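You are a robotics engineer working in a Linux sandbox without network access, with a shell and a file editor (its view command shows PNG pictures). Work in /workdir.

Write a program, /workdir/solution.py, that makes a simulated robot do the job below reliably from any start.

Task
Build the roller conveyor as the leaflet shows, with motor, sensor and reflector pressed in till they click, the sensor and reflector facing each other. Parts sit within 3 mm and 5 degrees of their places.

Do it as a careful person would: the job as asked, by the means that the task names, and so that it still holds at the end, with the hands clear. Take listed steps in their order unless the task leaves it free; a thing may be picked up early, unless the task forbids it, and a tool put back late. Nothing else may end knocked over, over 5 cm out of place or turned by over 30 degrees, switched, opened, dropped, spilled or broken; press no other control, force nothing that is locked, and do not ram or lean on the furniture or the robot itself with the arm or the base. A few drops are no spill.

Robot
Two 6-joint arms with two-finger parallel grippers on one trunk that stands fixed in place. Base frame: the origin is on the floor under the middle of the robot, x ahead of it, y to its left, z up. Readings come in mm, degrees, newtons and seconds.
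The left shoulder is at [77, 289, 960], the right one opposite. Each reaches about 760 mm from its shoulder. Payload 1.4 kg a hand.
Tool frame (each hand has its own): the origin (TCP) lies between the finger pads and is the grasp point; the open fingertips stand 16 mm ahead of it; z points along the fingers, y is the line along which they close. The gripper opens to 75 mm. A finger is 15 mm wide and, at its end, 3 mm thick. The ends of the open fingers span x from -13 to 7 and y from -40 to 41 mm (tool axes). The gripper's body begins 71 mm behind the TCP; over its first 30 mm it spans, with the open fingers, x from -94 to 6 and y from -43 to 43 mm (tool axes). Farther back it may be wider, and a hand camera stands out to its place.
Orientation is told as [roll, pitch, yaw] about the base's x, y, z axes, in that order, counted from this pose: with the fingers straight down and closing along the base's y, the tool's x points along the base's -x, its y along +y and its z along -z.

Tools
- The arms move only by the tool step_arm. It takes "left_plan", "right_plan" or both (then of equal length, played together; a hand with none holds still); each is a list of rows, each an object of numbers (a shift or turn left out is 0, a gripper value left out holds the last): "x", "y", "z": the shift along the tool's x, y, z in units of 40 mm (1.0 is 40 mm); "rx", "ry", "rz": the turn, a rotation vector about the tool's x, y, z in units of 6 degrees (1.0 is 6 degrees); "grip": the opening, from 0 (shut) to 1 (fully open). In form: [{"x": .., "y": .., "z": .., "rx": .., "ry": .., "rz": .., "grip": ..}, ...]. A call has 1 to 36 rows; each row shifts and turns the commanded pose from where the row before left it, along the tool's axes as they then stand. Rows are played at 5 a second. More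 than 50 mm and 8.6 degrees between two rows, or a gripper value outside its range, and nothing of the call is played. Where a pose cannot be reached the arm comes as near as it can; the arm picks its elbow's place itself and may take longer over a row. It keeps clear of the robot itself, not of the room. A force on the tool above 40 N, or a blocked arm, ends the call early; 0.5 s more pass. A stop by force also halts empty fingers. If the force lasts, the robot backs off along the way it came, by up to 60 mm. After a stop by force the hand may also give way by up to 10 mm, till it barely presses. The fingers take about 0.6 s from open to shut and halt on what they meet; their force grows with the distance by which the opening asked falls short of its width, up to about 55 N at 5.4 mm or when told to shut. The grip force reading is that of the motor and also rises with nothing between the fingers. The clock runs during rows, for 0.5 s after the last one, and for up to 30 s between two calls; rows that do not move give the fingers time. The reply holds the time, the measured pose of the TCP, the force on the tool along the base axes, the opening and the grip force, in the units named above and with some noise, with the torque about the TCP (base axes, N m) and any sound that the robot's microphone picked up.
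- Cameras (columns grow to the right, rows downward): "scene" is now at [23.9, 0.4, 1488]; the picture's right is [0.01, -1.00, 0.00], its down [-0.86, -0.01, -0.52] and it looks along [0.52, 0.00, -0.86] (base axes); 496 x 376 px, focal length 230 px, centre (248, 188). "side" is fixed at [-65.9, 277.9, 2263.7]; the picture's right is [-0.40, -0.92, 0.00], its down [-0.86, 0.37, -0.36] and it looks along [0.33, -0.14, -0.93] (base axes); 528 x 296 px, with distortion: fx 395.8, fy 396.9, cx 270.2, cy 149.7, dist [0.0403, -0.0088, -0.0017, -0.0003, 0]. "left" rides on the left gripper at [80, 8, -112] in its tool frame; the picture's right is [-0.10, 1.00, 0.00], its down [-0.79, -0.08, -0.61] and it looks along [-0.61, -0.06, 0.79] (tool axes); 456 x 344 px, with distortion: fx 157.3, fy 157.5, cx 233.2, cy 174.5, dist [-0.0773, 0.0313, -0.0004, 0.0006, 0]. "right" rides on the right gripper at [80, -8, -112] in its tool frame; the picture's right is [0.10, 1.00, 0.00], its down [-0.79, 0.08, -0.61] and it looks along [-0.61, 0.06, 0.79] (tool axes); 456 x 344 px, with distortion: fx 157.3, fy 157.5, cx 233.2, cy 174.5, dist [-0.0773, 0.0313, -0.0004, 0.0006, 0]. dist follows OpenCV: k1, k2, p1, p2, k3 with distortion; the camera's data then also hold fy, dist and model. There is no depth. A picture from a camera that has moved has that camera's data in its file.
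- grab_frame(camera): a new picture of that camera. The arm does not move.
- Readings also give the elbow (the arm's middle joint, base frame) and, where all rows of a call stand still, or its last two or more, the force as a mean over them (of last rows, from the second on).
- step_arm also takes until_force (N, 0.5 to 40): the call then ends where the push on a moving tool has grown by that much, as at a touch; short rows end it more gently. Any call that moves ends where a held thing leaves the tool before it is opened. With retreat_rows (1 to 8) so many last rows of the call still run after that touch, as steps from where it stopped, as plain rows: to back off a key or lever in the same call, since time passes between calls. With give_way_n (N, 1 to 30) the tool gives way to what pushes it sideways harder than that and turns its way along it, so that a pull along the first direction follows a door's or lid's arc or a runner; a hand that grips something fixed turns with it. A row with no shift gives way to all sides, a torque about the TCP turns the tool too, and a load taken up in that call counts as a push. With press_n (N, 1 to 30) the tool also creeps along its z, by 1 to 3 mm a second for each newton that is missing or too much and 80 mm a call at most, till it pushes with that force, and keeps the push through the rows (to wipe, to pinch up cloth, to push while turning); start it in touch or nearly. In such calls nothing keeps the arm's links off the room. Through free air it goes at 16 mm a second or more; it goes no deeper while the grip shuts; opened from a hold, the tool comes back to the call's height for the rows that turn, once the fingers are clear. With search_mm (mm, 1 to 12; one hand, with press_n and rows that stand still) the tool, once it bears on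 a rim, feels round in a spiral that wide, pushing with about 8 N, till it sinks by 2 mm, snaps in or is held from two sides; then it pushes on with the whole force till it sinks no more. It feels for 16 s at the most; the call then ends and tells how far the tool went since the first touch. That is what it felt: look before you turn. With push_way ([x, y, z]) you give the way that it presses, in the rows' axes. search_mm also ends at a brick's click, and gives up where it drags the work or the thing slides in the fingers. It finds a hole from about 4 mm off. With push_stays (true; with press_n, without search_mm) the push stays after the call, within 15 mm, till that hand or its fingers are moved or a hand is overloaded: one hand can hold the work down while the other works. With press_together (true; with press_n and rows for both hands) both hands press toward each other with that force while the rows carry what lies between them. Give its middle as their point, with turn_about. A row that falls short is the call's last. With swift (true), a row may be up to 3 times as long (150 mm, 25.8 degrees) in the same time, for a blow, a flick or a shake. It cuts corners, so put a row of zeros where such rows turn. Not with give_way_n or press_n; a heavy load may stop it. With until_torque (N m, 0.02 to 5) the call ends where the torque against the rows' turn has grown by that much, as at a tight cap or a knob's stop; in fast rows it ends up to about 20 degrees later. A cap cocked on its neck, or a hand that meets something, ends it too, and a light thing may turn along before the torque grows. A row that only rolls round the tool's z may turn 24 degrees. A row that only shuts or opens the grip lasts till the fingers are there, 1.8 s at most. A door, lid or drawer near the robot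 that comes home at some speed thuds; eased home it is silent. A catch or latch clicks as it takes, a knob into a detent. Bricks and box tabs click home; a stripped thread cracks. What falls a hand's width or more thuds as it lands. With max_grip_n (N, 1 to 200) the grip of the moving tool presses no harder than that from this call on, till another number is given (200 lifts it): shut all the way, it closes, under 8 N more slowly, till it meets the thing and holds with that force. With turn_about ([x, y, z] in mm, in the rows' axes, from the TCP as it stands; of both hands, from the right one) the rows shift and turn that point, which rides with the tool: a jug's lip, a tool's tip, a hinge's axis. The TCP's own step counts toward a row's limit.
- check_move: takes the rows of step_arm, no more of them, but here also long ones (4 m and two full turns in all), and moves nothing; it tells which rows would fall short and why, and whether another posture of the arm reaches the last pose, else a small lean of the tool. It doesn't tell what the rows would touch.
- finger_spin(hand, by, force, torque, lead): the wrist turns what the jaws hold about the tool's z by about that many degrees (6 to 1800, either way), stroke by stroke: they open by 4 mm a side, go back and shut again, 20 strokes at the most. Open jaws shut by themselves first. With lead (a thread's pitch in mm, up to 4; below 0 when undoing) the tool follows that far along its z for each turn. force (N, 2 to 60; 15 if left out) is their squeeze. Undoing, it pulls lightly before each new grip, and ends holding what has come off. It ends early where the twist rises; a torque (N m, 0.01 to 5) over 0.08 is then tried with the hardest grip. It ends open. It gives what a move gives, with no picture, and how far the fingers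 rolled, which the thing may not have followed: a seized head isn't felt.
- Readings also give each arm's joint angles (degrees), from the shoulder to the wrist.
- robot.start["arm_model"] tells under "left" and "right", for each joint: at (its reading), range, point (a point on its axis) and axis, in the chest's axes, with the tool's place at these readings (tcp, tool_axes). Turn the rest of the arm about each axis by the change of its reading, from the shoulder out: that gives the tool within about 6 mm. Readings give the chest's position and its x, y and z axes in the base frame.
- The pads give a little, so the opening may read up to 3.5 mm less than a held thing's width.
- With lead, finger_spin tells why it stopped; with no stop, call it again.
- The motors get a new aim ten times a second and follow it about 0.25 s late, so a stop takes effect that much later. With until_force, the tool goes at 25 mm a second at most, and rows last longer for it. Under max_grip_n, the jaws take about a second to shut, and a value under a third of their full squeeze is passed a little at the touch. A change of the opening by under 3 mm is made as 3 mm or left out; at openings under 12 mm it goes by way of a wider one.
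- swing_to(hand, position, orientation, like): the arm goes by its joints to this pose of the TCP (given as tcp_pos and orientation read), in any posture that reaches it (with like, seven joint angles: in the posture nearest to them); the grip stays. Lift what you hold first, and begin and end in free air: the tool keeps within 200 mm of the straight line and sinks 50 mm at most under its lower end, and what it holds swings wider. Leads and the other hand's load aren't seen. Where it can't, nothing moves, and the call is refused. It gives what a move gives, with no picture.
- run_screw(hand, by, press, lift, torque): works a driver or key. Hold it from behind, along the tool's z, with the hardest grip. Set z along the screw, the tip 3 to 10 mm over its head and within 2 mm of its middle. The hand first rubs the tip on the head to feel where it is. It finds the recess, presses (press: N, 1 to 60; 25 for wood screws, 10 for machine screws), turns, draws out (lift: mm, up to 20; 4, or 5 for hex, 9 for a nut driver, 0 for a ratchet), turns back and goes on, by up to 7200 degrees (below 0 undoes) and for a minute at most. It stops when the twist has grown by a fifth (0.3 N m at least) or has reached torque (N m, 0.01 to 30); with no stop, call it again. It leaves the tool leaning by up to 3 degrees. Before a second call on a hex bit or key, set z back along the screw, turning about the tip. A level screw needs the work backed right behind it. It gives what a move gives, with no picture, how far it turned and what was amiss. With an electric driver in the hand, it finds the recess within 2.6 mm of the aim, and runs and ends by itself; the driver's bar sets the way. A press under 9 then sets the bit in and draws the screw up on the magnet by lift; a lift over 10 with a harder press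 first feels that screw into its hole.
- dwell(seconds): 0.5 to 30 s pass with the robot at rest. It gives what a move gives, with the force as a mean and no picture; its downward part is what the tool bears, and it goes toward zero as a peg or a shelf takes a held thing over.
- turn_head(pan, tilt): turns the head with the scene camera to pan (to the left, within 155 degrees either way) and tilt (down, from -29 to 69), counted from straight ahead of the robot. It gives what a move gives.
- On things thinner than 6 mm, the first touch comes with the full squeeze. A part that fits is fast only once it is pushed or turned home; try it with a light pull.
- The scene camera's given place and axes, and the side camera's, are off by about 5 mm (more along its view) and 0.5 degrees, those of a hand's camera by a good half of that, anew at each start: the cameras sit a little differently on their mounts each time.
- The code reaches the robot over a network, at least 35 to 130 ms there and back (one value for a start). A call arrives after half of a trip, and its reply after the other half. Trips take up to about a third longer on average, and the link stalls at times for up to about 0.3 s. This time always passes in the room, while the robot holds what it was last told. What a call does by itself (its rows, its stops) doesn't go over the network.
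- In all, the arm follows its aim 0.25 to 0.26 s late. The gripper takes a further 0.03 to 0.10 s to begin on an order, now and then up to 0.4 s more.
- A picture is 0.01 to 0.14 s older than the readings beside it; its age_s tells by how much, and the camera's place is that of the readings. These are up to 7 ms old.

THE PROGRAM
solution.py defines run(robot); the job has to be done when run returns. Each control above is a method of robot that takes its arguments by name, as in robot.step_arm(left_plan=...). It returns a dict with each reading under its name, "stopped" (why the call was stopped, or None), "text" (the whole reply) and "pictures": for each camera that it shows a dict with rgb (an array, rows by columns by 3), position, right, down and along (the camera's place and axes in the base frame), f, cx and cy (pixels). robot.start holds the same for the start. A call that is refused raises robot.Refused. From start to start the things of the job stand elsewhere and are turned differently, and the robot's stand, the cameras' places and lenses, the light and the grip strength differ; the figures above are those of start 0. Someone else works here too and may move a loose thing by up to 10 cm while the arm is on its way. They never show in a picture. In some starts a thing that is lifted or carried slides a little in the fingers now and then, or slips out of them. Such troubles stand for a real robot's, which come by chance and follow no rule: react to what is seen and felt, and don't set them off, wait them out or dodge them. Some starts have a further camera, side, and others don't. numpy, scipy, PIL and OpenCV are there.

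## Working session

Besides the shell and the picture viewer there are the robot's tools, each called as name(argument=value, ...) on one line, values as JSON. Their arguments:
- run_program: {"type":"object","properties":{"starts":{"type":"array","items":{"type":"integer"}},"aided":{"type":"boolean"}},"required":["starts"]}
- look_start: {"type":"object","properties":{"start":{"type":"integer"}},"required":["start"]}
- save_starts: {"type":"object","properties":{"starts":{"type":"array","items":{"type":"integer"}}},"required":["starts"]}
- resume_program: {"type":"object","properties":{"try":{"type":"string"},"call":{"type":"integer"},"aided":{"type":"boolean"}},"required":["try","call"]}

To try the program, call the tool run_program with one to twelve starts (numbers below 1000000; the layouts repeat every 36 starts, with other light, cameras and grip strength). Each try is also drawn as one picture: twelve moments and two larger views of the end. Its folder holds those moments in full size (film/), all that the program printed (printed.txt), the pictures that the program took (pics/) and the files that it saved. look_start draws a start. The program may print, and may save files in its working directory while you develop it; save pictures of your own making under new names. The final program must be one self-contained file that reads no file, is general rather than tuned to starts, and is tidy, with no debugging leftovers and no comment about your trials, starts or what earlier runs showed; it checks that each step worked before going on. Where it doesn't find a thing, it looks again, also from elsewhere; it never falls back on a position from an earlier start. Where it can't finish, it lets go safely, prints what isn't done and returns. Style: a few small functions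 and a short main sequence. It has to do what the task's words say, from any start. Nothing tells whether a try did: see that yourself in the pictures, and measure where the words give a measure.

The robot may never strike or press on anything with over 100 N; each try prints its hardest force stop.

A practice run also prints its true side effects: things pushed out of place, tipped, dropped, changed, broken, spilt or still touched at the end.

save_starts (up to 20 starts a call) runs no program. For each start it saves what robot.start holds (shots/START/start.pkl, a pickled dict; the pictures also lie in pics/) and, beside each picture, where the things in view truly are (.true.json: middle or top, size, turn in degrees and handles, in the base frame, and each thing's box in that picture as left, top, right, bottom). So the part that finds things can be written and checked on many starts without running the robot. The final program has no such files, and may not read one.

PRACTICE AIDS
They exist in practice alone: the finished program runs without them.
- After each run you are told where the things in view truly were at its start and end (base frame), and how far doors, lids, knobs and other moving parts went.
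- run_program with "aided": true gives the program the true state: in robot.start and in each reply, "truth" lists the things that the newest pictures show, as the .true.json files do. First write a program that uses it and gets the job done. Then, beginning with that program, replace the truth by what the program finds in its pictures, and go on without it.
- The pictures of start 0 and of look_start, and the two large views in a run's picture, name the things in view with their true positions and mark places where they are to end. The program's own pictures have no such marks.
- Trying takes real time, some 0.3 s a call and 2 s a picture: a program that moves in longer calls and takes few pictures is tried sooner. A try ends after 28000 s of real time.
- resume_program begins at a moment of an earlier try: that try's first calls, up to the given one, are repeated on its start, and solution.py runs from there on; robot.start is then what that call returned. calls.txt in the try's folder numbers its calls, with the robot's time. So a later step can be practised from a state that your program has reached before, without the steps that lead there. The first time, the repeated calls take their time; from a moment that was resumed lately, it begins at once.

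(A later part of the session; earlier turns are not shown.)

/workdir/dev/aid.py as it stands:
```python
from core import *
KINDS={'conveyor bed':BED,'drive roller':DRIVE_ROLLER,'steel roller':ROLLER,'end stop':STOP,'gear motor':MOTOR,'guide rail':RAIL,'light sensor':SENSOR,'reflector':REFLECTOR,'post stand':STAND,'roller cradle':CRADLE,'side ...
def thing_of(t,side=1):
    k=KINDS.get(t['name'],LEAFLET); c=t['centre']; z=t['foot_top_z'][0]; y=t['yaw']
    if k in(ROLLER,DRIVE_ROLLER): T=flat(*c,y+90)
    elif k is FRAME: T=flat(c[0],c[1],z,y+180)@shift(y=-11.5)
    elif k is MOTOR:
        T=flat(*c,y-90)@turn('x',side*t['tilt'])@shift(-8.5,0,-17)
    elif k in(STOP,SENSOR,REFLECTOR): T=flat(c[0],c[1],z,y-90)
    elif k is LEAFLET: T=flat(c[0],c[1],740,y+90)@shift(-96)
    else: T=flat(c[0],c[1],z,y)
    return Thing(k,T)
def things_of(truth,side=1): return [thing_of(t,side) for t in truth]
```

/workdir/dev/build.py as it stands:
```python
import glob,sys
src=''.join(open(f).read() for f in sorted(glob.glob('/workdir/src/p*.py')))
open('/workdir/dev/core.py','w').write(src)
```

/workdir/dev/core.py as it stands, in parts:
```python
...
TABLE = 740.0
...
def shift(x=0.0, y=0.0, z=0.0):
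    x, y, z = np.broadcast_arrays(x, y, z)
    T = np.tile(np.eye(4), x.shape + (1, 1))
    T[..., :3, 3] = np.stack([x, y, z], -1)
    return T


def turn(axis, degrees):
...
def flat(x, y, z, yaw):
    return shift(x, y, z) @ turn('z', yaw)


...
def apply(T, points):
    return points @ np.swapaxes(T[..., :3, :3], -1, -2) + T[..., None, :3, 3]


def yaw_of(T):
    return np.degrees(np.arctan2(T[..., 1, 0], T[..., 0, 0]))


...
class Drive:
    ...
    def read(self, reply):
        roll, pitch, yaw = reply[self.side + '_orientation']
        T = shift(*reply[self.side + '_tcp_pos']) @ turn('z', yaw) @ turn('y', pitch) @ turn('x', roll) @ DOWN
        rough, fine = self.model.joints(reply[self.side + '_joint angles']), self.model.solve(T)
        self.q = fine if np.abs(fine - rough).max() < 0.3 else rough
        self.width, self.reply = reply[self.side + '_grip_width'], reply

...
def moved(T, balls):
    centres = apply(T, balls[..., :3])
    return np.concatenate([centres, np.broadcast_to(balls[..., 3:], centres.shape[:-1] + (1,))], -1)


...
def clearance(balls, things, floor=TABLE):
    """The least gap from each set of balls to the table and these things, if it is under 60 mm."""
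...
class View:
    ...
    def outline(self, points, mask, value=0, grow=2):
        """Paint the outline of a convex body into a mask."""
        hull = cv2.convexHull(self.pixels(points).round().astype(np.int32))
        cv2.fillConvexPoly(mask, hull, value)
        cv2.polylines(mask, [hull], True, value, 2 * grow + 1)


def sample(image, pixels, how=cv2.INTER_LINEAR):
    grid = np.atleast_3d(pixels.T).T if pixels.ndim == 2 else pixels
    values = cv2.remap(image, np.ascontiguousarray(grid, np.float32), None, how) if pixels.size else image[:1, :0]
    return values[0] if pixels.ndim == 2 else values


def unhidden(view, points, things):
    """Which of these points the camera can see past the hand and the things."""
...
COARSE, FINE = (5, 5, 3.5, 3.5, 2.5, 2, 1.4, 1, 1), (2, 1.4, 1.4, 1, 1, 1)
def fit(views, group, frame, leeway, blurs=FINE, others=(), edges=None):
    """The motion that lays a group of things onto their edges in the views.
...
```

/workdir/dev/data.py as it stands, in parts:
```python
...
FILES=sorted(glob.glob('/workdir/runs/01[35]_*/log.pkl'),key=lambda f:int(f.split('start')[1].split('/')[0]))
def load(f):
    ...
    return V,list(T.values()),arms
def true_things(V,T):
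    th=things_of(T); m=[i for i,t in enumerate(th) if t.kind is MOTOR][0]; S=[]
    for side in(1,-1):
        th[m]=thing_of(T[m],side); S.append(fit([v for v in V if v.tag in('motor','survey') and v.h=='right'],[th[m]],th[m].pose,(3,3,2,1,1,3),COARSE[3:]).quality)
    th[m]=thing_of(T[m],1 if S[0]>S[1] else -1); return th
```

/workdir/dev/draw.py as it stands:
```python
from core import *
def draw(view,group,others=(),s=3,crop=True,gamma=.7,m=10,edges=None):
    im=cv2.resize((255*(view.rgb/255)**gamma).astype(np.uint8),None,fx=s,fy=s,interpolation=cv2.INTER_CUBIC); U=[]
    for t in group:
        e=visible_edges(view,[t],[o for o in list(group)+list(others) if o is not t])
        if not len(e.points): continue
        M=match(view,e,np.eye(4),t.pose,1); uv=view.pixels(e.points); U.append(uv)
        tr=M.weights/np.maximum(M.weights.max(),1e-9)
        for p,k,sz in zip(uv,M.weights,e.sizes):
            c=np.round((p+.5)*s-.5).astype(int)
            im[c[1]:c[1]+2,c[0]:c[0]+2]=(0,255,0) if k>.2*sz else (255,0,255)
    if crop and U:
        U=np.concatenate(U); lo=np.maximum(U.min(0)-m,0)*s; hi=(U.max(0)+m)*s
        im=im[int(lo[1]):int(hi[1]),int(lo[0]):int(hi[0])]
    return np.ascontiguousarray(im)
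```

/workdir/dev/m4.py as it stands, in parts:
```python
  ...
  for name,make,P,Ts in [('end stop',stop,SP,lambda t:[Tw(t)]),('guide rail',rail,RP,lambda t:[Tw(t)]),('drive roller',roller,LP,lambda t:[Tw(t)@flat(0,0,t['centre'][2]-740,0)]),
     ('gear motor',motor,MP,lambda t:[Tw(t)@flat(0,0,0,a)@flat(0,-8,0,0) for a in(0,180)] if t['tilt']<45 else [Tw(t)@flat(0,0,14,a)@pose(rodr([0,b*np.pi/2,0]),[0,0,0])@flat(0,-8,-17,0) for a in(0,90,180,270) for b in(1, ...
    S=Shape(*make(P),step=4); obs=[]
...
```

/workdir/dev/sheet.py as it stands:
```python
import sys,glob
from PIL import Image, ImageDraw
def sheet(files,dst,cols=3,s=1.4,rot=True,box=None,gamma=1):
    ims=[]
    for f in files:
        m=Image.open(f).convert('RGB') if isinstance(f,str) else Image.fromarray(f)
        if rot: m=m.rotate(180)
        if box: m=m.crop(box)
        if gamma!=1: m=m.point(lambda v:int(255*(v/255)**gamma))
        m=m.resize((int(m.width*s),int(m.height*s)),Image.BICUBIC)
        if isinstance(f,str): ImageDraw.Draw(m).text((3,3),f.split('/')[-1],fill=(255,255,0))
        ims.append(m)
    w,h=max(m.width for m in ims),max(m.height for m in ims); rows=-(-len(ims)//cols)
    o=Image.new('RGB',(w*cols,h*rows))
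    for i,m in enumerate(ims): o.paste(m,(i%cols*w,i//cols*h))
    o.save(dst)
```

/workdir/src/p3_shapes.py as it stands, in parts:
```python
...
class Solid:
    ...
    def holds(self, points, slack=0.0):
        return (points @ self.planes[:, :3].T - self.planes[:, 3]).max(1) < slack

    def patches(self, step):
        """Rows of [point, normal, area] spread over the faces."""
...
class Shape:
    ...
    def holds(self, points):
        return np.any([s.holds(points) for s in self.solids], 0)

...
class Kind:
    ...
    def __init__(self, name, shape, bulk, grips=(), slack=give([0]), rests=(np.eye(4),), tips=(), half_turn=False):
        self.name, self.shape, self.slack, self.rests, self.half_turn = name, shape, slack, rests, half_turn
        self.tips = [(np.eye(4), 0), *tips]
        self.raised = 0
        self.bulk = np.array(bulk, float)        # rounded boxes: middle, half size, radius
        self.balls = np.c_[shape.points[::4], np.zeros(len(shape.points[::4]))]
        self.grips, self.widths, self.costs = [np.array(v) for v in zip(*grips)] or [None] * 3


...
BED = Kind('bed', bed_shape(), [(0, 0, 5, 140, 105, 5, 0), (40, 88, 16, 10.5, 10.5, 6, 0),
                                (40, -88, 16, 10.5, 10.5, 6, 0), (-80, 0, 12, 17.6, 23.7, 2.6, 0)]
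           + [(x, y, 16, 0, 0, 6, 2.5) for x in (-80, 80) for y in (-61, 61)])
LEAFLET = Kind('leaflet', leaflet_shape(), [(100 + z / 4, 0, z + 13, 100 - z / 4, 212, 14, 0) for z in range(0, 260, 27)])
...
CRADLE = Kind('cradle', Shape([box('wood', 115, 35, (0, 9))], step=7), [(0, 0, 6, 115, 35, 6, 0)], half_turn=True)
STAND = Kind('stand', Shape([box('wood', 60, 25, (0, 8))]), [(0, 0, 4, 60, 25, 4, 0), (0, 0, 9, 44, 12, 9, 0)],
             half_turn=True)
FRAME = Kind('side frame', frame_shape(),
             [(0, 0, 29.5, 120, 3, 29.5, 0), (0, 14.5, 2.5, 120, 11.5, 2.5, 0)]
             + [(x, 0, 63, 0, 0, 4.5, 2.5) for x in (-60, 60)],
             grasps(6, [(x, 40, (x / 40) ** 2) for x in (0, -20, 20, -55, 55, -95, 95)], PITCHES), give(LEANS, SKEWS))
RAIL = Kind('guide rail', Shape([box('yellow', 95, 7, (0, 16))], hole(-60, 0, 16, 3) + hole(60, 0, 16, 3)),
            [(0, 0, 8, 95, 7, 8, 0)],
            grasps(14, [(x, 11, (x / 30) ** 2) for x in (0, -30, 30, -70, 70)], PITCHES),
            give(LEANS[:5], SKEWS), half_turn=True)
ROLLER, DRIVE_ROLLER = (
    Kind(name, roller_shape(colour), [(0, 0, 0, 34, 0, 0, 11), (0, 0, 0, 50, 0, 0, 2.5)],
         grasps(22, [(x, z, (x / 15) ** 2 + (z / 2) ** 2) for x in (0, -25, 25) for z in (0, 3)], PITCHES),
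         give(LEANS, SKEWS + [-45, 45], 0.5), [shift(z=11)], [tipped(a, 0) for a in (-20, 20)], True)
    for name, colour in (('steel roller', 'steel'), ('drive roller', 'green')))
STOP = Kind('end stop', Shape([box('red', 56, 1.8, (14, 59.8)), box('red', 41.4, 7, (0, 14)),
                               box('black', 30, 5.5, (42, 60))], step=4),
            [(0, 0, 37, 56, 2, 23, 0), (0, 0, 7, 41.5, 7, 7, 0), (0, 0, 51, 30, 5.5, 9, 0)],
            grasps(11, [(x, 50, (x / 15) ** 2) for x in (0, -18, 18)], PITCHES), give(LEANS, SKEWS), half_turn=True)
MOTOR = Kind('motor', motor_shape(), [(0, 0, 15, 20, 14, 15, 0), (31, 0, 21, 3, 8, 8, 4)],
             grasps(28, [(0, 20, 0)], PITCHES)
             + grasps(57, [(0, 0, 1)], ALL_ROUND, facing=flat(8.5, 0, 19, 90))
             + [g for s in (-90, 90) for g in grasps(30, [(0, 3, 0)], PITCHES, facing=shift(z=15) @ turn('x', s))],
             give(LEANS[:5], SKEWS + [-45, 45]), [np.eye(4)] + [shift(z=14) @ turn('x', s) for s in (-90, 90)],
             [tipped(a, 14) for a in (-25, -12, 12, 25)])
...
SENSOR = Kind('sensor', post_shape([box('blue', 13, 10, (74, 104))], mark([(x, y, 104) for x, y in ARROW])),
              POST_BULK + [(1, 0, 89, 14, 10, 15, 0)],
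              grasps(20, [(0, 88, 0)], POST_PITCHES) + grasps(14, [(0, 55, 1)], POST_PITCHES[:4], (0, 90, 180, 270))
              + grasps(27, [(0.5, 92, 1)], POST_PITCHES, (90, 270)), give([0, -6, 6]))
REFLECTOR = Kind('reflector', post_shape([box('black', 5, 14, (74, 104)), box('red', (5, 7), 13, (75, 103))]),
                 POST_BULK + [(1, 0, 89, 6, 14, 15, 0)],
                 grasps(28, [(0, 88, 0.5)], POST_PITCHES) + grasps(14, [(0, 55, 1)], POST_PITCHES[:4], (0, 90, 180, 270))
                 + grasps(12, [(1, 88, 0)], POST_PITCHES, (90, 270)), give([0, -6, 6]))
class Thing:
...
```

View /workdir/view/a.png

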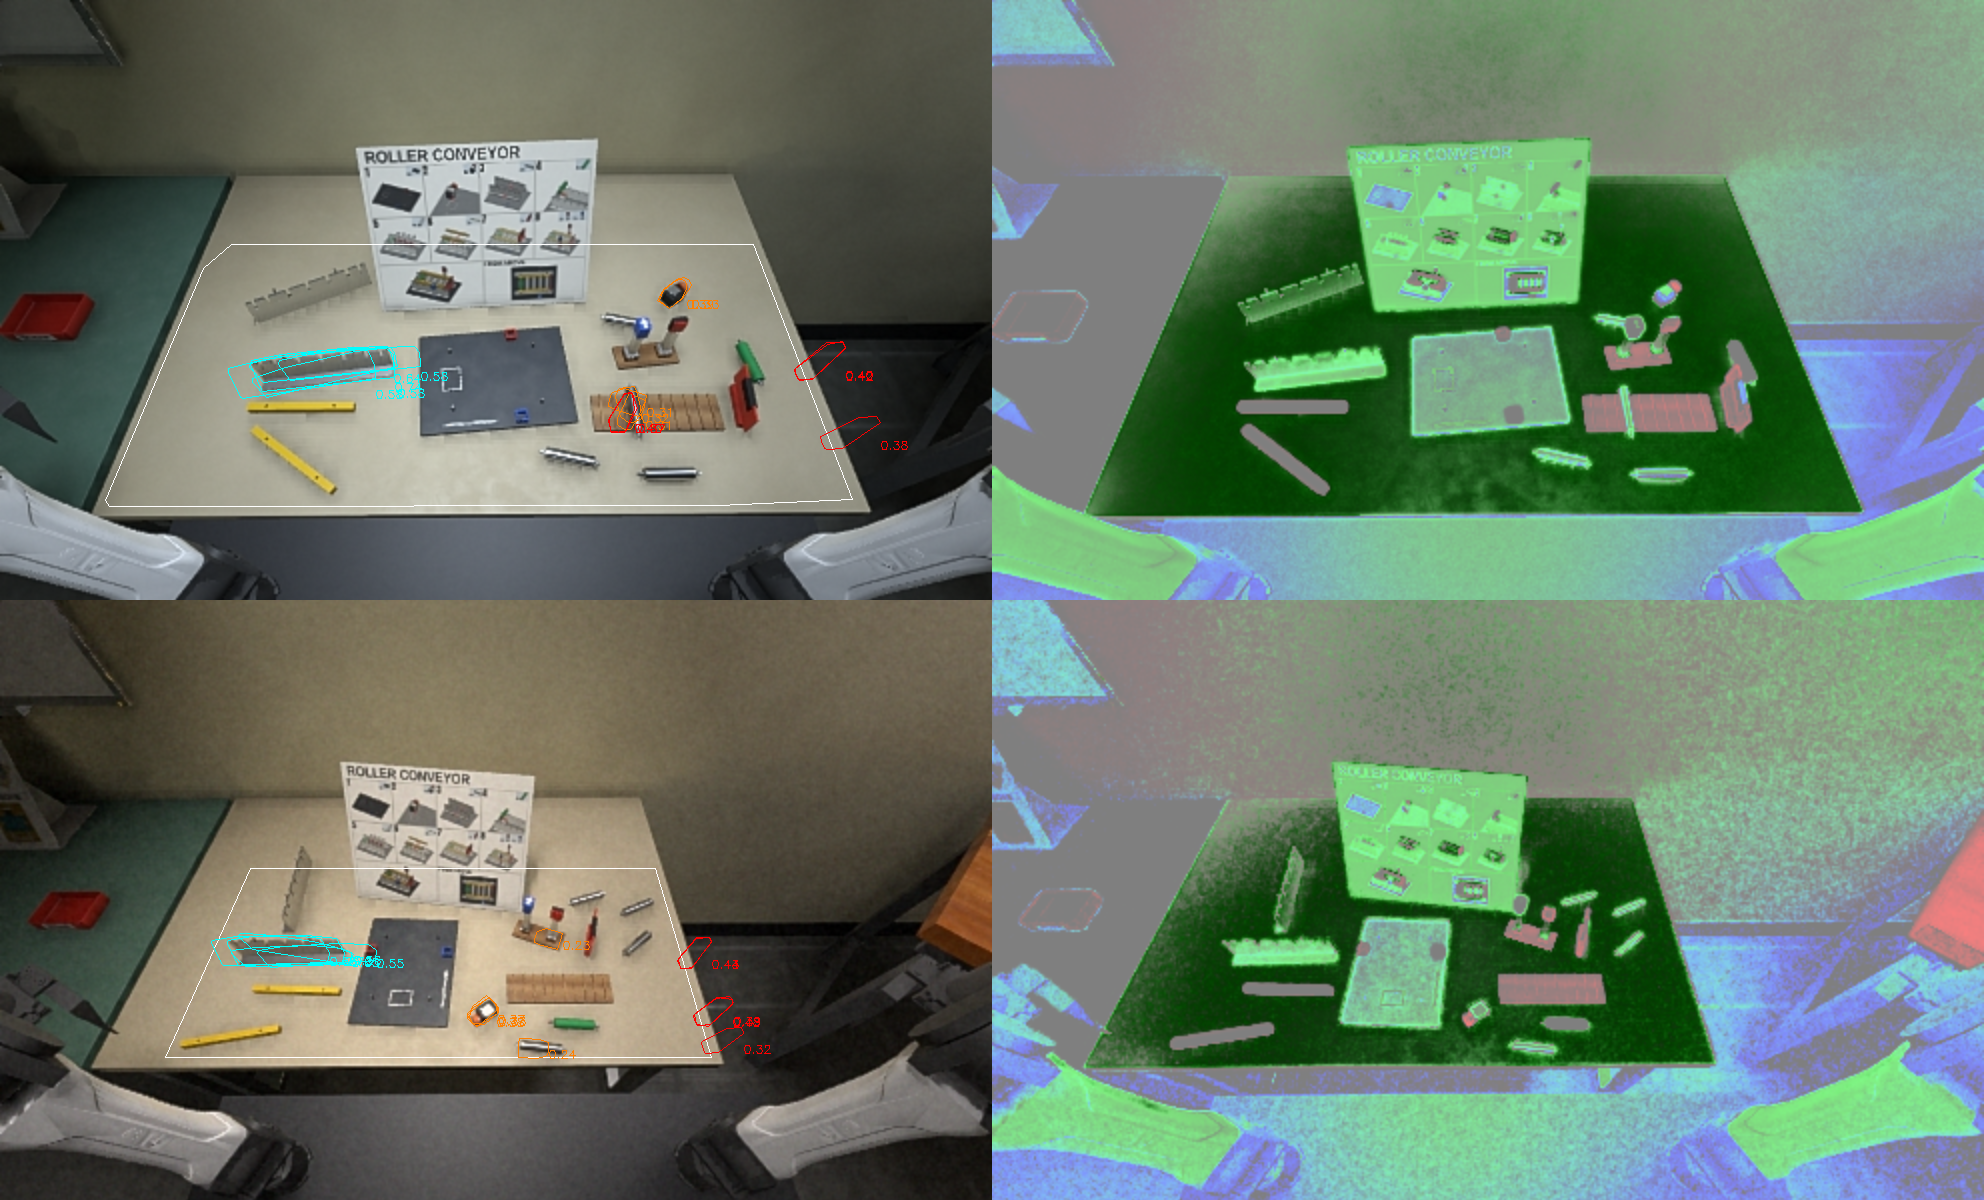

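```bash
cd /workdir/dev; export OMP_NUM_THREADS=1 OPENBLAS_NUM_THREADS=1
cat > ../src/p7_find.py <<'E'

# ---------------------------------------------------------------- finding things on the table

COLOURS = {      # lightness and its spread, redness and greenness (all as against the table's), and how telling it is
    'table': (0, 0.16, 0, 0, 0), 'paper': (0.05, 0.2, -0.05, -0.01, 1), 'steel': (-0.4, 0.4, -0.04, -0.008, 0.5),
    'slate': (-0.7, 0.2, -0.09, -0.02, 3), 'black': (-1.4, 0.4, -0.05, -0.015, 0.8), 'wood': (-0.45, 0.3, 0.11, -0.01, 1),
    'yellow': (-0.35, 0.45, 0.28, 0.09, 1), 'red': (-0.9, 0.45, 0.35, -0.15, 1.5), 'orange': (-0.7, 0.45, 0.39, -0.07, 1.5),
    'green': (-0.7, 0.4, -0.14, 0.22, 3), 'blue': (-0.7, 0.45, -0.32, -0.09, 1.5)}
WORK_AREA = np.array([(150, -620), (800, 680)])


def grid(area, step, z):
    x, y = np.meshgrid(*[np.arange(low, high, step) for low, high in area.T], indexing='ij')
    return np.dstack([x, y, 0 * x + z])


def table_colour(views):
    points = grid(WORK_AREA + [(80, 150), (-200, -150)], 20, TABLE).reshape(-1, 3)
    return np.median(np.concatenate([sample(v.rgb, v.pixels(points[unhidden(v, points, [])])) for v in views]), 0)


def likeness(rgb, colour):
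    """How like a colour these pixels are, from 0 to 1; they are given in units of the table's colour."""
    light, spread, redness, greenness, _ = COLOURS[colour]
    r, g, b = np.moveaxis(rgb, -1, 0)
    total, hue = r + g + b + 0.15, complex(redness, greenness)
    off = ((r - b + 1j * (g - (r + b) / 2)) / total - hue) * np.exp(-1j * np.angle(hue))
    along, across = off.real / (0.014 + 0.3 * abs(hue)), off.imag / (0.012 + 0.07 * abs(hue))
    return np.exp(-0.5 * (((np.log(total / 3.15) - light) / spread) ** 2 + along ** 2 + across ** 2))


def evidence(view, pixels, feature):
    """For a colour: 1 where it shows, -1 on the bare table, else 0. For 'edge': the doubled direction of slopes."""
    if feature == 'edge':
        dx, dy = np.gradient(np.log(sample(view.light, pixels) @ np.ones(3, np.float32) + 12))
        return (dx + 1j * dy) ** 2 / (dx * dx + dy * dy + 0.01)
    rgb = sample(view.rgb, pixels) / np.float32(view.white)
    return np.log((likeness(rgb, feature) + 0.05) / (likeness(rgb, 'table') + 0.05)) / 3


def table_rim(view):
    """Points all round the table's top."""
    points = grid(WORK_AREA + [(-50, -150), (250, 150)], 6, TABLE)
    bare = np.uint8(likeness(sample(view.rgb, view.pixels(points)) / view.white, 'table') > 0.03)
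    _, labels, stats, _ = cv2.connectedComponentsWithStats(cv2.erode(bare, np.ones((3, 3))))
    hull = cv2.convexHull(np.float32(points[labels == 1 + stats[1:, 4].argmax(), :2]))[:, 0]
    rim = np.linspace(hull, np.roll(hull, -1, 0), 20, axis=1).reshape(-1, 2)
    return np.c_[rim, np.full(len(rim), TABLE)]


def unexplained(view, rim, things):
    """A mask of the pixels on the table that none of these things accounts for."""
    mask = cv2.fillPoly(0 * view.mask, [np.int32(view.pixels(rim))], 1) & view.mask
    for thing in things:
        for solid in thing.kind.shape.solids:
            corners = apply(thing.pose, solid.corners)
            if solid.colour != 'wood' and apply(inv(view.pose), corners)[:, 2].min() > 10:
                view.outline(corners, mask, grow=1)
    return mask


def probes(shape, rest):
    """Rows of a point, the feature to look for there, and its weight."""
    def some(rows, count):
        return rows[np.random.default_rng(0).permutation(len(rows))[:count]]

    rows, shares = [], {c: COLOURS[c][4] for c in shape.colours}
    for colour, share in shares.items():
        points = some(shape.patches[shape.colours == colour, :3], 48 // len(shares))
        rows += [(point, colour, share / sum(shares.values()) / len(points)) for point in apply(rest, points)]
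    edges = np.c_[apply(rest, shape.points), shape.tangents @ rest[:3, :3].T]
    edges = some(edges[np.abs(edges[:, 5]) < 0.1], 50)
    return rows + [(e[:3], 'edge', -complex(e[3], -e[4]) ** 2 * 1.2 / len(edges)) for e in edges]


def layer(views, masks, points, features):
    """Maps of the views' mean evidence for some features on a level grid of points."""
    maps, count = dict.fromkeys(features, 0), 1
    for view, mask in zip(views, masks):
        pixels = view.pixels(points)
        count += sample(view.mask, pixels, cv2.INTER_NEAREST)
        for feature in features:
            maps[feature] += sample(mask, pixels, cv2.INTER_NEAREST) * evidence(view, pixels, feature)
    return {f: np.complex64(m / count) for f, m in maps.items()}


def proposals(views, kind, area, rim, things, count):
    """Try a kind of thing in every resting pose within an area; return the likeliest distinct poses."""
    radius = kind.shape.radius
    step = max(4, radius / 28)
    margin = int(1.5 * norm(kind.shape.corners[:, :2], axis=1).max() / step) + int(kind.shape.corners.max() / step)
    spots, wide = grid(area, step, TABLE), grid(area + np.array([[-margin], [margin + 1]]) * step, step, TABLE)
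    masks, found = [unexplained(view, rim, things) for view in views], []
    for rest in kind.rests:
        points, features, weights = (np.array(column) for column in zip(*probes(kind.shape, rest)))
        levels = np.round(points[:, 2] / (1.5 * step)) * 1.5 * step
        layers = {z: layer(views, masks, wide + [0, 0, z + 3], set(features[levels == z])) for z in set(levels)}
        for yaw in np.arange(0, 180 if kind.half_turn else 360, min(12, 80 * step / radius)):
            cells = np.round(apply(turn('z', yaw), points)[:, :2] / step).astype(int) + margin
            turned = np.complex64(weights * np.exp(-2j * np.radians(yaw) * (features == 'edge')))
            total = sum(layers[z][feature][i:i + spots.shape[0], j:j + spots.shape[1]] * weight
                        for (i, j), z, feature, weight in zip(cells, levels, features, turned)).real.copy()
            peaks = np.flatnonzero(total == cv2.dilate(total, np.ones((5, 5))))
            found += [(total.flat[i], flat(*spots.reshape(-1, 3)[i], yaw) @ rest)
                      for i in peaks[np.argsort(-total.flat[peaks])[:4]]]
    chosen = []
    for _, pose in sorted(found, key=lambda f: -f[0]):
        if len(chosen) < count and all(distance(kind, pose, other) > 3 * step + 0.15 * radius for other in chosen):
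            chosen.append(pose)
    return chosen


def distance(kind, A, B):
    """How far the corners of a thing move between two poses."""
    corners = kind.shape.corners
    return min(norm(apply(A @ turn('z', 180 * half), corners) - apply(B, corners), axis=1).max()
               for half in {0, kind.half_turn})


def rested(kind, pose, things):
    """The nearest pose in which a thing lies flat, on the table or on a wooden holder."""
    rest = min(kind.rests, key=lambda r: norm(r[2, :3] - pose[2, :3]))
    level = flat(0, 0, 0, yaw_of(pose @ inv(rest))) @ rest
    middle = apply(pose, kind.shape.middle[None])
    held = any(t.kind in (CRADLE, STAND) and t.kind.shape.holds(apply(inv(t.pose), middle) * [1, 1, 0] + [0, 0, 1])[0]
               for t in things)
    return shift(*(middle - apply(level, kind.shape.middle[None]))[0, :2], TABLE + 8 * held) @ level


def colour_support(views, thing, others):
    """The mean evidence for a thing's colours where the views show its faces."""
    shape, rows = thing.kind.shape, []
    points, normals = apply(thing.pose, shape.patches[:, :3]), shape.patches[:, 3:6] @ thing.pose[:3, :3].T
    for view in views:
        rays = view.pose[:3, 3] - points
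        areas = shape.patches[:, 6] * (rays * normals).sum(1) / norm(rays, axis=1) ** 2
        shown = np.flatnonzero(areas > 0)
        shown = shown[unhidden(view, points[shown], [thing, *others])]
        for colour in sorted(set(shape.colours[shown])):
            some = shown[shape.colours[shown] == colour]
            rows.append((np.average(evidence(view, view.pixels(points[some]), colour), weights=areas[some]),
                         np.sqrt(areas[some].sum()) * COLOURS[colour][4]))
    return np.average(*np.array(rows).T[:1], weights=np.array(rows)[:, 1]) if rows else 0


def examine(views, kind, pose, others, blurs=COARSE[2:6]):
    """Fit a resting thing to the nearest views from about this pose; return it with a score from about 0 to 2."""
    thing = Thing(kind, rested(kind, pose, others))
    views = sorted(views, key=lambda v: norm(v.pose[:3, 3] - thing.middle) / (unhidden(v, apply(
        thing.pose, kind.shape.points[::8]), others).mean() + 1e-3))[:4]
    found = fit(views, [thing], shift(*thing.middle), (6, 6, 1, 0.5, 0.5, 500 / kind.shape.radius), blurs, others)
    thing.pose = found.motion @ thing.pose
    crowded = clearance(moved(thing.pose, kind.balls), [t for t in others if t.kind not in (CRADLE, STAND)], 0) < -5
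    return thing, found.quality * found.size / (found.size + 5) + colour_support(views, thing, others) - crowded


def find(views, kind, area, rim, others, count=4):
    """The best match for a kind of thing within an area, and its score."""
    return max((examine(views, kind, pose, others) for pose in proposals(views, kind, area, rim, others, count)),
               key=lambda found: found[1])
E
python - <<'E'
p='/workdir/src/p3_shapes.py'; s=open(p).read()
s=s.replace("        self.raised = 0\n","")
open(p,'w').write(s)
p='data.py'; s=open(p).read()
s=s[:s.index('def true_things')]+'''def true_things(V,T):
    for h in('scene','left','right'):
        w=table_colour([v for v in V if v.h==h and v.tag in('scene','bed')])
        for v in V:
            if v.h==h: v.white=w
    th=things_of(T); m=[i for i,t in enumerate(th) if t.kind is MOTOR][0]
    C=[thing_of(dict(T[m],yaw=T[m]['yaw']+a),side) for a in(0,180) for side in(1,-1)]; U=[v for v in V if v.tag in('motor','survey') and v.h=='right']
    S=[fit(U,[c],c.pose,(3,3,2,1,1,3),COARSE[3:]).quality+colour_support(U,c,[]) for c in C]
    th[m]=C[np.argmax(S)]; true_things.S=(T[m]['tilt'],np.round(S,2)); return th
'''
open(p,'w').write(s)
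E
python build.py
cat > d3.py <<'E'
from data import *
ORD=[BED,LEAFLET,RAIL,RAIL,CRADLE,STAND,DRIVE_ROLLER,STOP,SENSOR,REFLECTOR,MOTOR,FRAME,FRAME]+[ROLLER]*4
mode=sys.argv[1]
for f in [FILES[int(i)] for i in sys.argv[2:]] or FILES:
    V,T,arms=load(f); th=true_things(V,T); t0=time.time()
    rim=table_rim(V[0]); U=[v for v in V if v.tag in(('scene',) if mode=='s' else('scene','survey'))]; known=[]; txt=[]
    for k in ORD:
        P=[examine(U,k,p,known) for p in proposals(U,k,WORK_AREA,rim,known,5)]; C=[t for t in th if t.kind is k]
        D=np.array([min(distance(k,p.pose,t.pose) for t in C) for p,s in P]); S=np.array([s for p,s in P]); b=S.argmax(); known.append(P[b][0])
        far=np.array([min(norm(p.middle-t.middle) for t in C) for p,s in P])>k.shape.radius*.7
        txt.append(f'{k.name[:3]}{"#%d"%b if b else ""} {S[b]:.1f}'+(f'({S[far].max():.1f})' if far.any() else '')+f'/{D[b]:.0f}'+('!!!' if D[b]>(12 if mode!='s' else 22) else ''))
    print(f[18:-8],' '.join(txt),f'{time.time()-t0:.0f}s',true_things.S,flush=True)
E
python d3.py s 0 1 2 3 4 5 & python d3.py m 0 1 2; wait
```

```text
start0 bed 1.4/4 lea#3 1.1/450!!! gui#1 1.6/4 gui 1.2(0.4)/3 cra 1.6/8 sta#3 1.5(1.5)/125!!! dri#4 1.2(0.5)/10 end 1.3(-0.6)/9 sen#1 1.0/41!!! ref#1 1.0(0.5)/12 mot#4 0.5(0.5)/345!!! sid 1.4/5 sid 0.1(0.1)/309!!! ste#3 1.1(0.1)/4 ste#4 0.9(0.1)/4 ste#4 0.1(0.1)/414!!! ste#3 -0.0(-0.0)/293!!! 6s (90, array([0.28, 0.34, 0.34, 0.25]))
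start1 bed 1.4/4 lea#4 1.3/22!!! gui#1 1.4/5 gui 1.4/6 cra 1.5/3 sta 1.3(1.3)/161!!! dri 1.2(0.5)/5 end 1.0(0.5)/14 sen#1 1.1/40!!! ref 1.1(1.0)/12 mot 1.0(0.8)/63!!! sid#4 1.5/251!!! sid 1.4/5 ste#2 1.0/4 ste 0.9(0.8)/3 ste#1 0.9(0.8)/8 ste#1 0.8(0.8)/119!!! 6s (90, array([0.15, 0.16, 0.11, 0.16]))
start0 bed 1.4/2 lea#1 1.2/14!!! gui#1 1.4/2 gui 1.4(0.6)/3 cra 1.4/2 sta#3 1.3(1.3)/140!!! dri 0.9(0.5)/13!!! end 0.9/15!!! sen#1 1.2/39!!! ref 1.2/10 mot#1 0.5(0.5)/355!!! sid 1.1/7 sid 0.7(0.7)/763!!! ste 1.0(0.4)/4 ste#4 0.5(0.5)/657!!! ste 0.4(0.4)/134!!! ste#4 0.5(0.5)/71!!! 16s (90, array([0.28, 0.34, 0.34, 0.25]))
start4 bed 1.5/4 lea#2 1.0/456!!! gui 1.0/8 gui 0.9/8 cra 1.4/4 sta 1.4(1.3)/4 dri 1.2(0.5)/9 end 0.9(0.6)/4 sen#1 0.9/37!!! ref#3 1.0/8 mot#3 0.6(0.6)/279!!! sid 1.3(-0.0)/10 sid#3 1.1(-0.0)/8 ste#1 0.9(0.0)/10 ste 0.0(0.0)/448!!! ste -0.0(-0.0)/367!!! ste#4 0.8(-0.2)/10 6s (90, array([0.19, 0.24, 0.15, 0.19]))
start7 bed 1.5/9 lea#1 1.0/469!!! gui 1.1(0.6)/11 gui 1.1(0.6)/11 cra 1.6/7 sta#2 1.4(1.4)/186!!! dri 1.2(0.5)/3 end 0.9(0.8)/12 sen#1 0.9/25!!! ref#1 1.0(-0.3)/20 mot 0.8(-0.5)/62!!! sid 1.4/13 sid#1 -0.1(-0.1)/460!!! ste 1.0(-0.2)/10 ste#2 1.0(-0.1)/6 ste#4 1.0(1.0)/232!!! ste 0.9(-0.1)/2 6s (90, array([0.28, 0.35, 0.15, 0.2 ]))
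start13 bed 1.2/7 lea#2 1.1/499!!! gui 1.5(0.8)/4 gui#4 1.4(0.8)/9 cra 1.6/5 sta 1.5(1.5)/176!!! dri 1.3(0.5)/4 end 1.0(0.6)/4 sen 0.9(-0.4)/9 ref 1.1(-0.5)/9 mot 0.7(0.7)/413!!! sid#2 1.1(1.1)/598!!! sid#4 1.2(1.2)/613!!! ste#4 0.2(0.2)/297!!! ste#4 0.9(0.2)/6 ste#4 0.9(0.9)/138!!! ste#4 0.3(0.3)/456!!! 6s (90, array([0.32, 0.41, 0.19, 0.21]))
start1 bed 1.4/3 lea#1 1.1/11 gui 1.4/5 gui 1.4/4 cra 1.2/7 sta 1.2(1.0)/5 dri 1.1(0.4)/4 end 1.2(0.4)/9 sen#2 1.0/6 ref 1.0/5 mot#1 0.5(0.5)/636!!! sid 1.2/2 sid#1 0.9/17!!! ste 1.0/4 ste 0.9/10 ste#3 0.9(0.7)/10 ste 0.8(0.7)/11 16s (90, array([0.15, 0.16, 0.11, 0.16]))
start14 bed 1.6/3 lea#1 1.1/446!!! gui 1.4(0.6)/3 gui 1.3(0.6)/4 cra 1.6/3 sta 1.4(1.4)/135!!! dri 1.4(0.7)/3 end 1.4(0.7)/6 sen 1.1/14 ref 1.0(0.8)/14 mot#1 0.8(0.8)/877!!! sid#1 1.4/5 sid#1 1.4(0.0)/13 ste#2 1.0(0.0)/12 ste#1 1.0(0.1)/9 ste#2 1.0(0.1)/5 ste#4 0.1(0.1)/416!!! 6s (90, array([0.4 , 0.48, 0.29, 0.26]))
start4 bed 1.3/1 lea#1 1.1/11 gui 1.4/2 gui 1.0/3 cra 1.2/5 sta#2 1.2(1.2)/171!!! dri 1.4(0.4)/3 end 1.3(0.4)/4 sen#3 1.1/13!!! ref#1 1.1/7 mot 0.9(0.5)/38!!! sid 1.1/5 sid#4 1.0/246!!! ste 0.9/4 ste#3 1.0/5 ste#3 0.9/7 ste#1 0.8(0.3)/16!!! 16s (90, array([0.19, 0.24, 0.15, 0.19]))
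```

```bash
cd /workdir/dev; export OMP_NUM_THREADS=1 OPENBLAS_NUM_THREADS=1
cat > d5.py <<'E'
from data import *
from draw import draw
from sheet import sheet
ims=[]
for i in(0,1,2,3):
    V,T,arms=load(FILES[i]); th=true_things(V,T); print([t for t in T if t['name']=='gear motor'])
    for k,tag in((MOTOR,'motor'),(SENSOR,'sensor'),(REFLECTOR,'reflector'),(STOP,'end stop')):
        v=[v for v in V if v.tag==tag][0]; ims.append(draw(v,[t for t in th if t.kind is k],s=3,m=15)[::-1,::-1].copy())
sheet(ims,'/workdir/view/a.png',cols=8,s=1,rot=False)
E
python d5.py
```

```text
[{'name': 'gear motor', 'centre': [641.0, -377.0, 754.0], 'size': [28.0, 56.0, 34.0], 'yaw': -37.0, 'tilt': 90, 'foot_top_z': [740.0, 768.0]}]
[{'name': 'gear motor', 'centre': [545.0, -232.0, 754.0], 'size': [28.0, 56.0, 34.0], 'yaw': 54.0, 'tilt': 90, 'foot_top_z': [740.0, 768.0]}]
[{'name': 'gear motor', 'centre': [573.0, -26.0, 754.0], 'size': [28.0, 56.0, 34.0], 'yaw': 61.0, 'tilt': 90, 'foot_top_z': [740.0, 768.0]}]
[{'name': 'gear motor', 'centre': [351.0, 20.0, 754.0], 'size': [28.0, 56.0, 34.0], 'yaw': 142.0, 'tilt': 90, 'foot_top_z': [740.0, 768.0]}]
```

View /workdir/view/a.png

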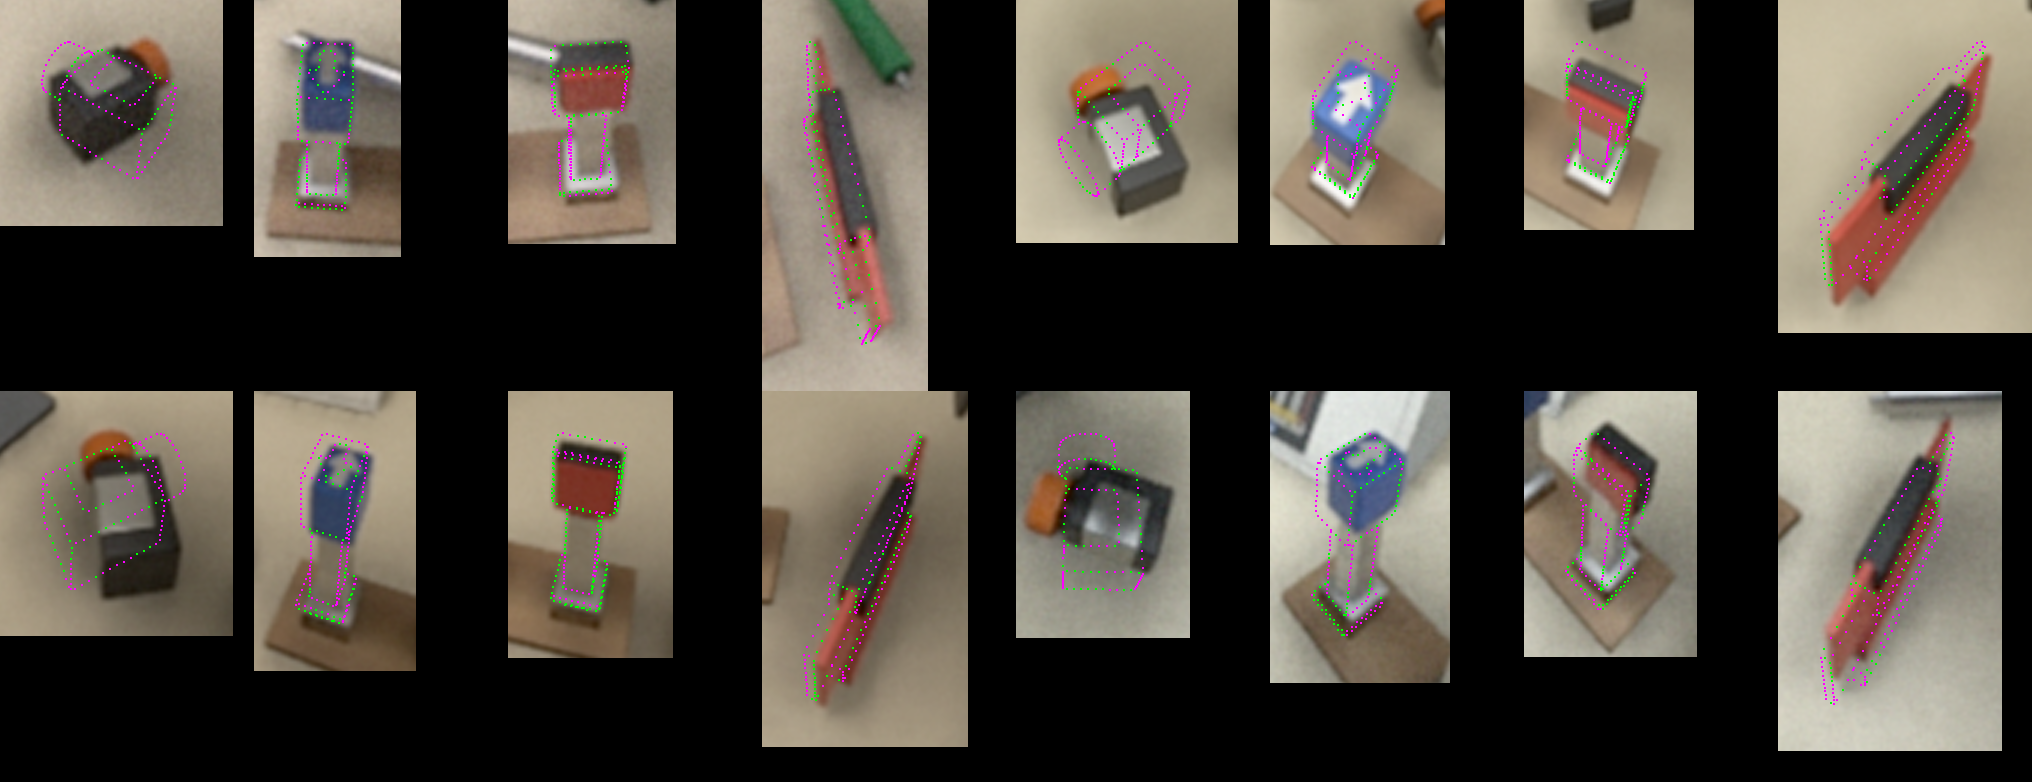

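```bash
cd /workdir/dev; export OMP_NUM_THREADS=1 OPENBLAS_NUM_THREADS=1
python - <<'E'
p='aid.py'; s=open(p).read()
s=s.replace("T=flat(c[0],c[1],z,y-90)","T=flat(c[0],c[1],z,y+(90 if k is SENSOR else -90))")
open(p,'w').write(s)
p='data.py'; s=open(p).read()
s=s.replace("for a in(0,180)","for a in(0,90,180,270)").replace("np.round(S,2))","np.argmax(S),round(max(S),1))")
open(p,'w').write(s)
p='/workdir/src/p7_find.py'; s=open(p).read()
s=s.replace('''    for thing in things:
        for solid in thing.kind.shape.solids:
            corners = apply(thing.pose, solid.corners)
            if solid.colour != 'wood' and apply''','''    for thing in things:
        for solid in thing.kind.shape.solids:
            corners = apply(thing.pose, solid.corners)
            if apply''')
s=s.replace('''    masks, found = [unexplained(view, rim, things) for view in views], []
''','''    masks, found = [unexplained(view, rim, rivals(kind, things)) for view in views], []
''')
s=s.replace('''def unexplained(''','''def rivals(kind, things):
    """The things with which this kind cannot share a place: parts may lie on the wooden holders."""
    return [t for t in things if t.kind not in HOLDERS or kind in HOLDERS]


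def unexplained(''')
s=s.replace("[t for t in others if t.kind not in (CRADLE, STAND)]","rivals(kind, others)").replace("t.kind in (CRADLE, STAND) and","t.kind in HOLDERS and")
s=s.replace("WORK_AREA = ","HOLDERS = CRADLE, STAND\nWORK_AREA = ")
s=s.replace("np.arange(0, 180 if kind.half_turn else 360, min(12, 80 * step / radius))","np.arange(-span, span, min(12, 80 * step / radius))")
s=s.replace("    radius = kind.shape.radius\n","    radius, span = kind.shape.radius, 40 if kind is LEAFLET else 90 if kind.half_turn else 180\n")
open(p,'w').write(s)
E
python build.py
python d3.py s 0 1 2 3 4 5 6 7 & python d3.py m 0 1 2 3; wait
```

```text
start0 bed 1.4/4 lea 1.3/20 gui 1.6(0.8)/7 gui 1.3(0.5)/3 cra 1.6/8 sta 1.3/8 dri#1 1.2(0.5)/10 end 1.3/10 sen 1.0/39!!! ref#1 0.9(0.5)/9 mot 1.1(0.6)/48!!! sid 1.4/5 sid#4 0.5(0.5)/743!!! ste#2 1.0/7 ste 0.9/11 ste#4 0.5(0.5)/658!!! ste 0.4(0.4)/119!!! 6s (90, np.int64(2), np.float64(0.8))
start1 bed 1.4/4 lea 1.3/22!!! gui 1.4/6 gui 1.4/6 cra 1.5/3 sta 1.3/3 dri 1.2(0.5)/2 end 1.1(0.5)/3 sen#1 1.1(0.8)/4 ref 1.1(1.0)/6 mot 1.0(0.8)/38!!! sid#4 1.5/251!!! sid 1.4/5 ste#3 1.0/3 ste#4 0.8(0.8)/119!!! ste 0.8(0.8)/7 ste#1 0.8(0.8)/10 6s (90, np.int64(2), np.float64(0.6))
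start0 bed 1.4/2 lea 1.2/14!!! gui#1 1.4/2 gui 1.4/3 cra 1.4/2 sta 1.2/4 dri#4 0.8(0.5)/10 end 1.0(0.4)/14!!! sen#1 1.2/4 ref 1.2(0.5)/5 mot#2 0.6(0.6)/312!!! sid 1.1/7 sid 0.7(0.7)/763!!! ste 1.0(0.5)/3 ste#4 0.5(0.5)/647!!! ste#3 0.7(0.7)/563!!! ste#1 0.5(0.5)/112!!! 17s (90, np.int64(2), np.float64(0.8))
start4 bed 1.5/4 lea 1.4/13 gui 1.0/8 gui 0.9/8 cra 1.4/4 sta 1.4/4 dri 1.1(0.5)/10 end 0.8(0.4)/15 sen 0.9/37!!! ref#2 1.0(0.5)/5 mot#4 0.7(0.6)/39!!! sid 1.3/10 sid#1 1.1/8 ste#2 0.8/11 ste#2 0.8/7 ste#3 0.8/10 ste 0.8/9 6s (90, np.int64(2), np.float64(0.7))
start7 bed 1.5/9 lea 1.3/28!!! gui 1.1(0.6)/11 gui#1 1.0(0.8)/39!!! cra 1.6/6 sta 1.3/6 dri 1.2(0.5)/5 end 1.0(0.5)/11 sen#1 0.9/13 ref 1.0(0.3)/13 mot 0.8(0.6)/38!!! sid 1.4/13 sid#2 0.6(0.5)/15 ste#1 1.0/8 ste#2 0.9/10 ste 0.9/4 ste 0.9(0.5)/10 6s (90, np.int64(2), np.float64(0.8))
start13 bed 1.2/7 lea 1.4/15 gui 1.5(0.8)/4 gui 1.5(0.8)/9 cra 1.7/5 sta 1.3/5 dri 1.3(0.6)/4 end 0.8(0.6)/12 sen#1 0.9/3 ref 1.0(0.5)/6 mot#4 0.9(0.8)/38!!! sid 1.5/3 sid 0.7/6 ste 0.9/10 ste 0.9/4 ste#4 0.9/6 ste 0.8(0.3)/10 6s (90, np.int64(3), np.float64(0.9))
start1 bed 1.4/3 lea 1.1/11 gui 1.4/5 gui 1.4/4 cra 1.2/7 sta 1.2/6 dri 1.2(0.5)/7 end 1.3(0.4)/9 sen#2 1.0/39!!! ref 1.0/5 mot 0.5(0.5)/670!!! sid#3 0.9/16!!! sid#2 1.2/2 ste#1 1.0/9 ste#1 0.9/6 ste 0.9(0.7)/14!!! ste 0.8(0.7)/14!!! 16s (90, np.int64(2), np.float64(0.6))
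start14 bed 1.6/3 lea 1.3/22 gui 1.4/4 gui 1.3(0.6)/4 cra 1.6/3 sta 1.4(0.7)/4 dri 1.4(0.7)/3 end 1.4(0.7)/7 sen#1 1.1/6 ref 1.0(0.9)/8 mot#2 0.8(0.8)/891!!! sid#1 1.4/5 sid#2 1.2/36!!! ste#1 1.1/2 ste#1 1.1/2 ste#3 1.0/17 ste 1.0/4 6s (90, np.int64(3), np.float64(0.9))
start17 bed 1.4/5 lea 1.3/17 gui#1 1.2/7 gui 1.2/10 cra 1.4/3 sta 1.3/2 dri 1.2(0.5)/2 end 1.2(0.3)/6 sen#3 1.0/26!!! ref 1.0(0.4)/10 mot#1 0.6(0.6)/627!!! sid 1.2/7 sid#2 1.4/8 ste 0.8/6 ste 0.8/6 ste 0.8/9 ste 0.7(0.3)/9 6s (90, np.int64(3), np.float64(0.7))
start21 bed 1.5/6 lea 1.3/23!!! gui#1 1.6(0.8)/9 gui 1.2/8 cra 1.6/4 sta 1.3/5 dri 1.3(0.5)/6 end 1.0(0.4)/6 sen 1.1(0.5)/5 ref 1.1(0.4)/5 mot#2 1.1(0.6)/50!!! sid 1.4/11 sid 1.0/8 ste#3 1.0/8 ste#1 1.0/8 ste#1 0.9/5 ste 0.9/6 6s (90, np.int64(2), np.float64(1.0))
start4 bed 1.3/1 lea 1.1/11 gui 1.4/2 gui 1.0/3 cra 1.2/5 sta 1.1/4 dri 1.3(0.5)/5 end 1.3(0.4)/4 sen#4 1.1/37!!! ref#1 1.1/5 mot#1 0.9(0.6)/47!!! sid 1.1/5 sid#4 1.0/246!!! ste#2 1.0/5 ste#2 0.9/7 ste 0.9/5 ste 0.9(0.5)/9 17s (90, np.int64(2), np.float64(0.7))
start7 bed 1.0/4 lea#1 0.9(0.6)/14!!! gui 1.2/7 gui 1.2(0.5)/9 cra 1.1/10 sta 1.0/13!!! dri#1 1.0(0.5)/11 end 1.2(0.4)/12!!! sen#2 0.9/40!!! ref 0.7/13!!! mot#1 0.9(0.5)/38!!! sid#1 1.0/7 sid 0.5(0.5)/912!!! ste 0.9/13!!! ste#2 0.9/17!!! ste 0.8(0.3)/14!!! ste#4 0.3(0.3)/223!!! 16s (90, np.int64(2), np.float64(0.8))
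```

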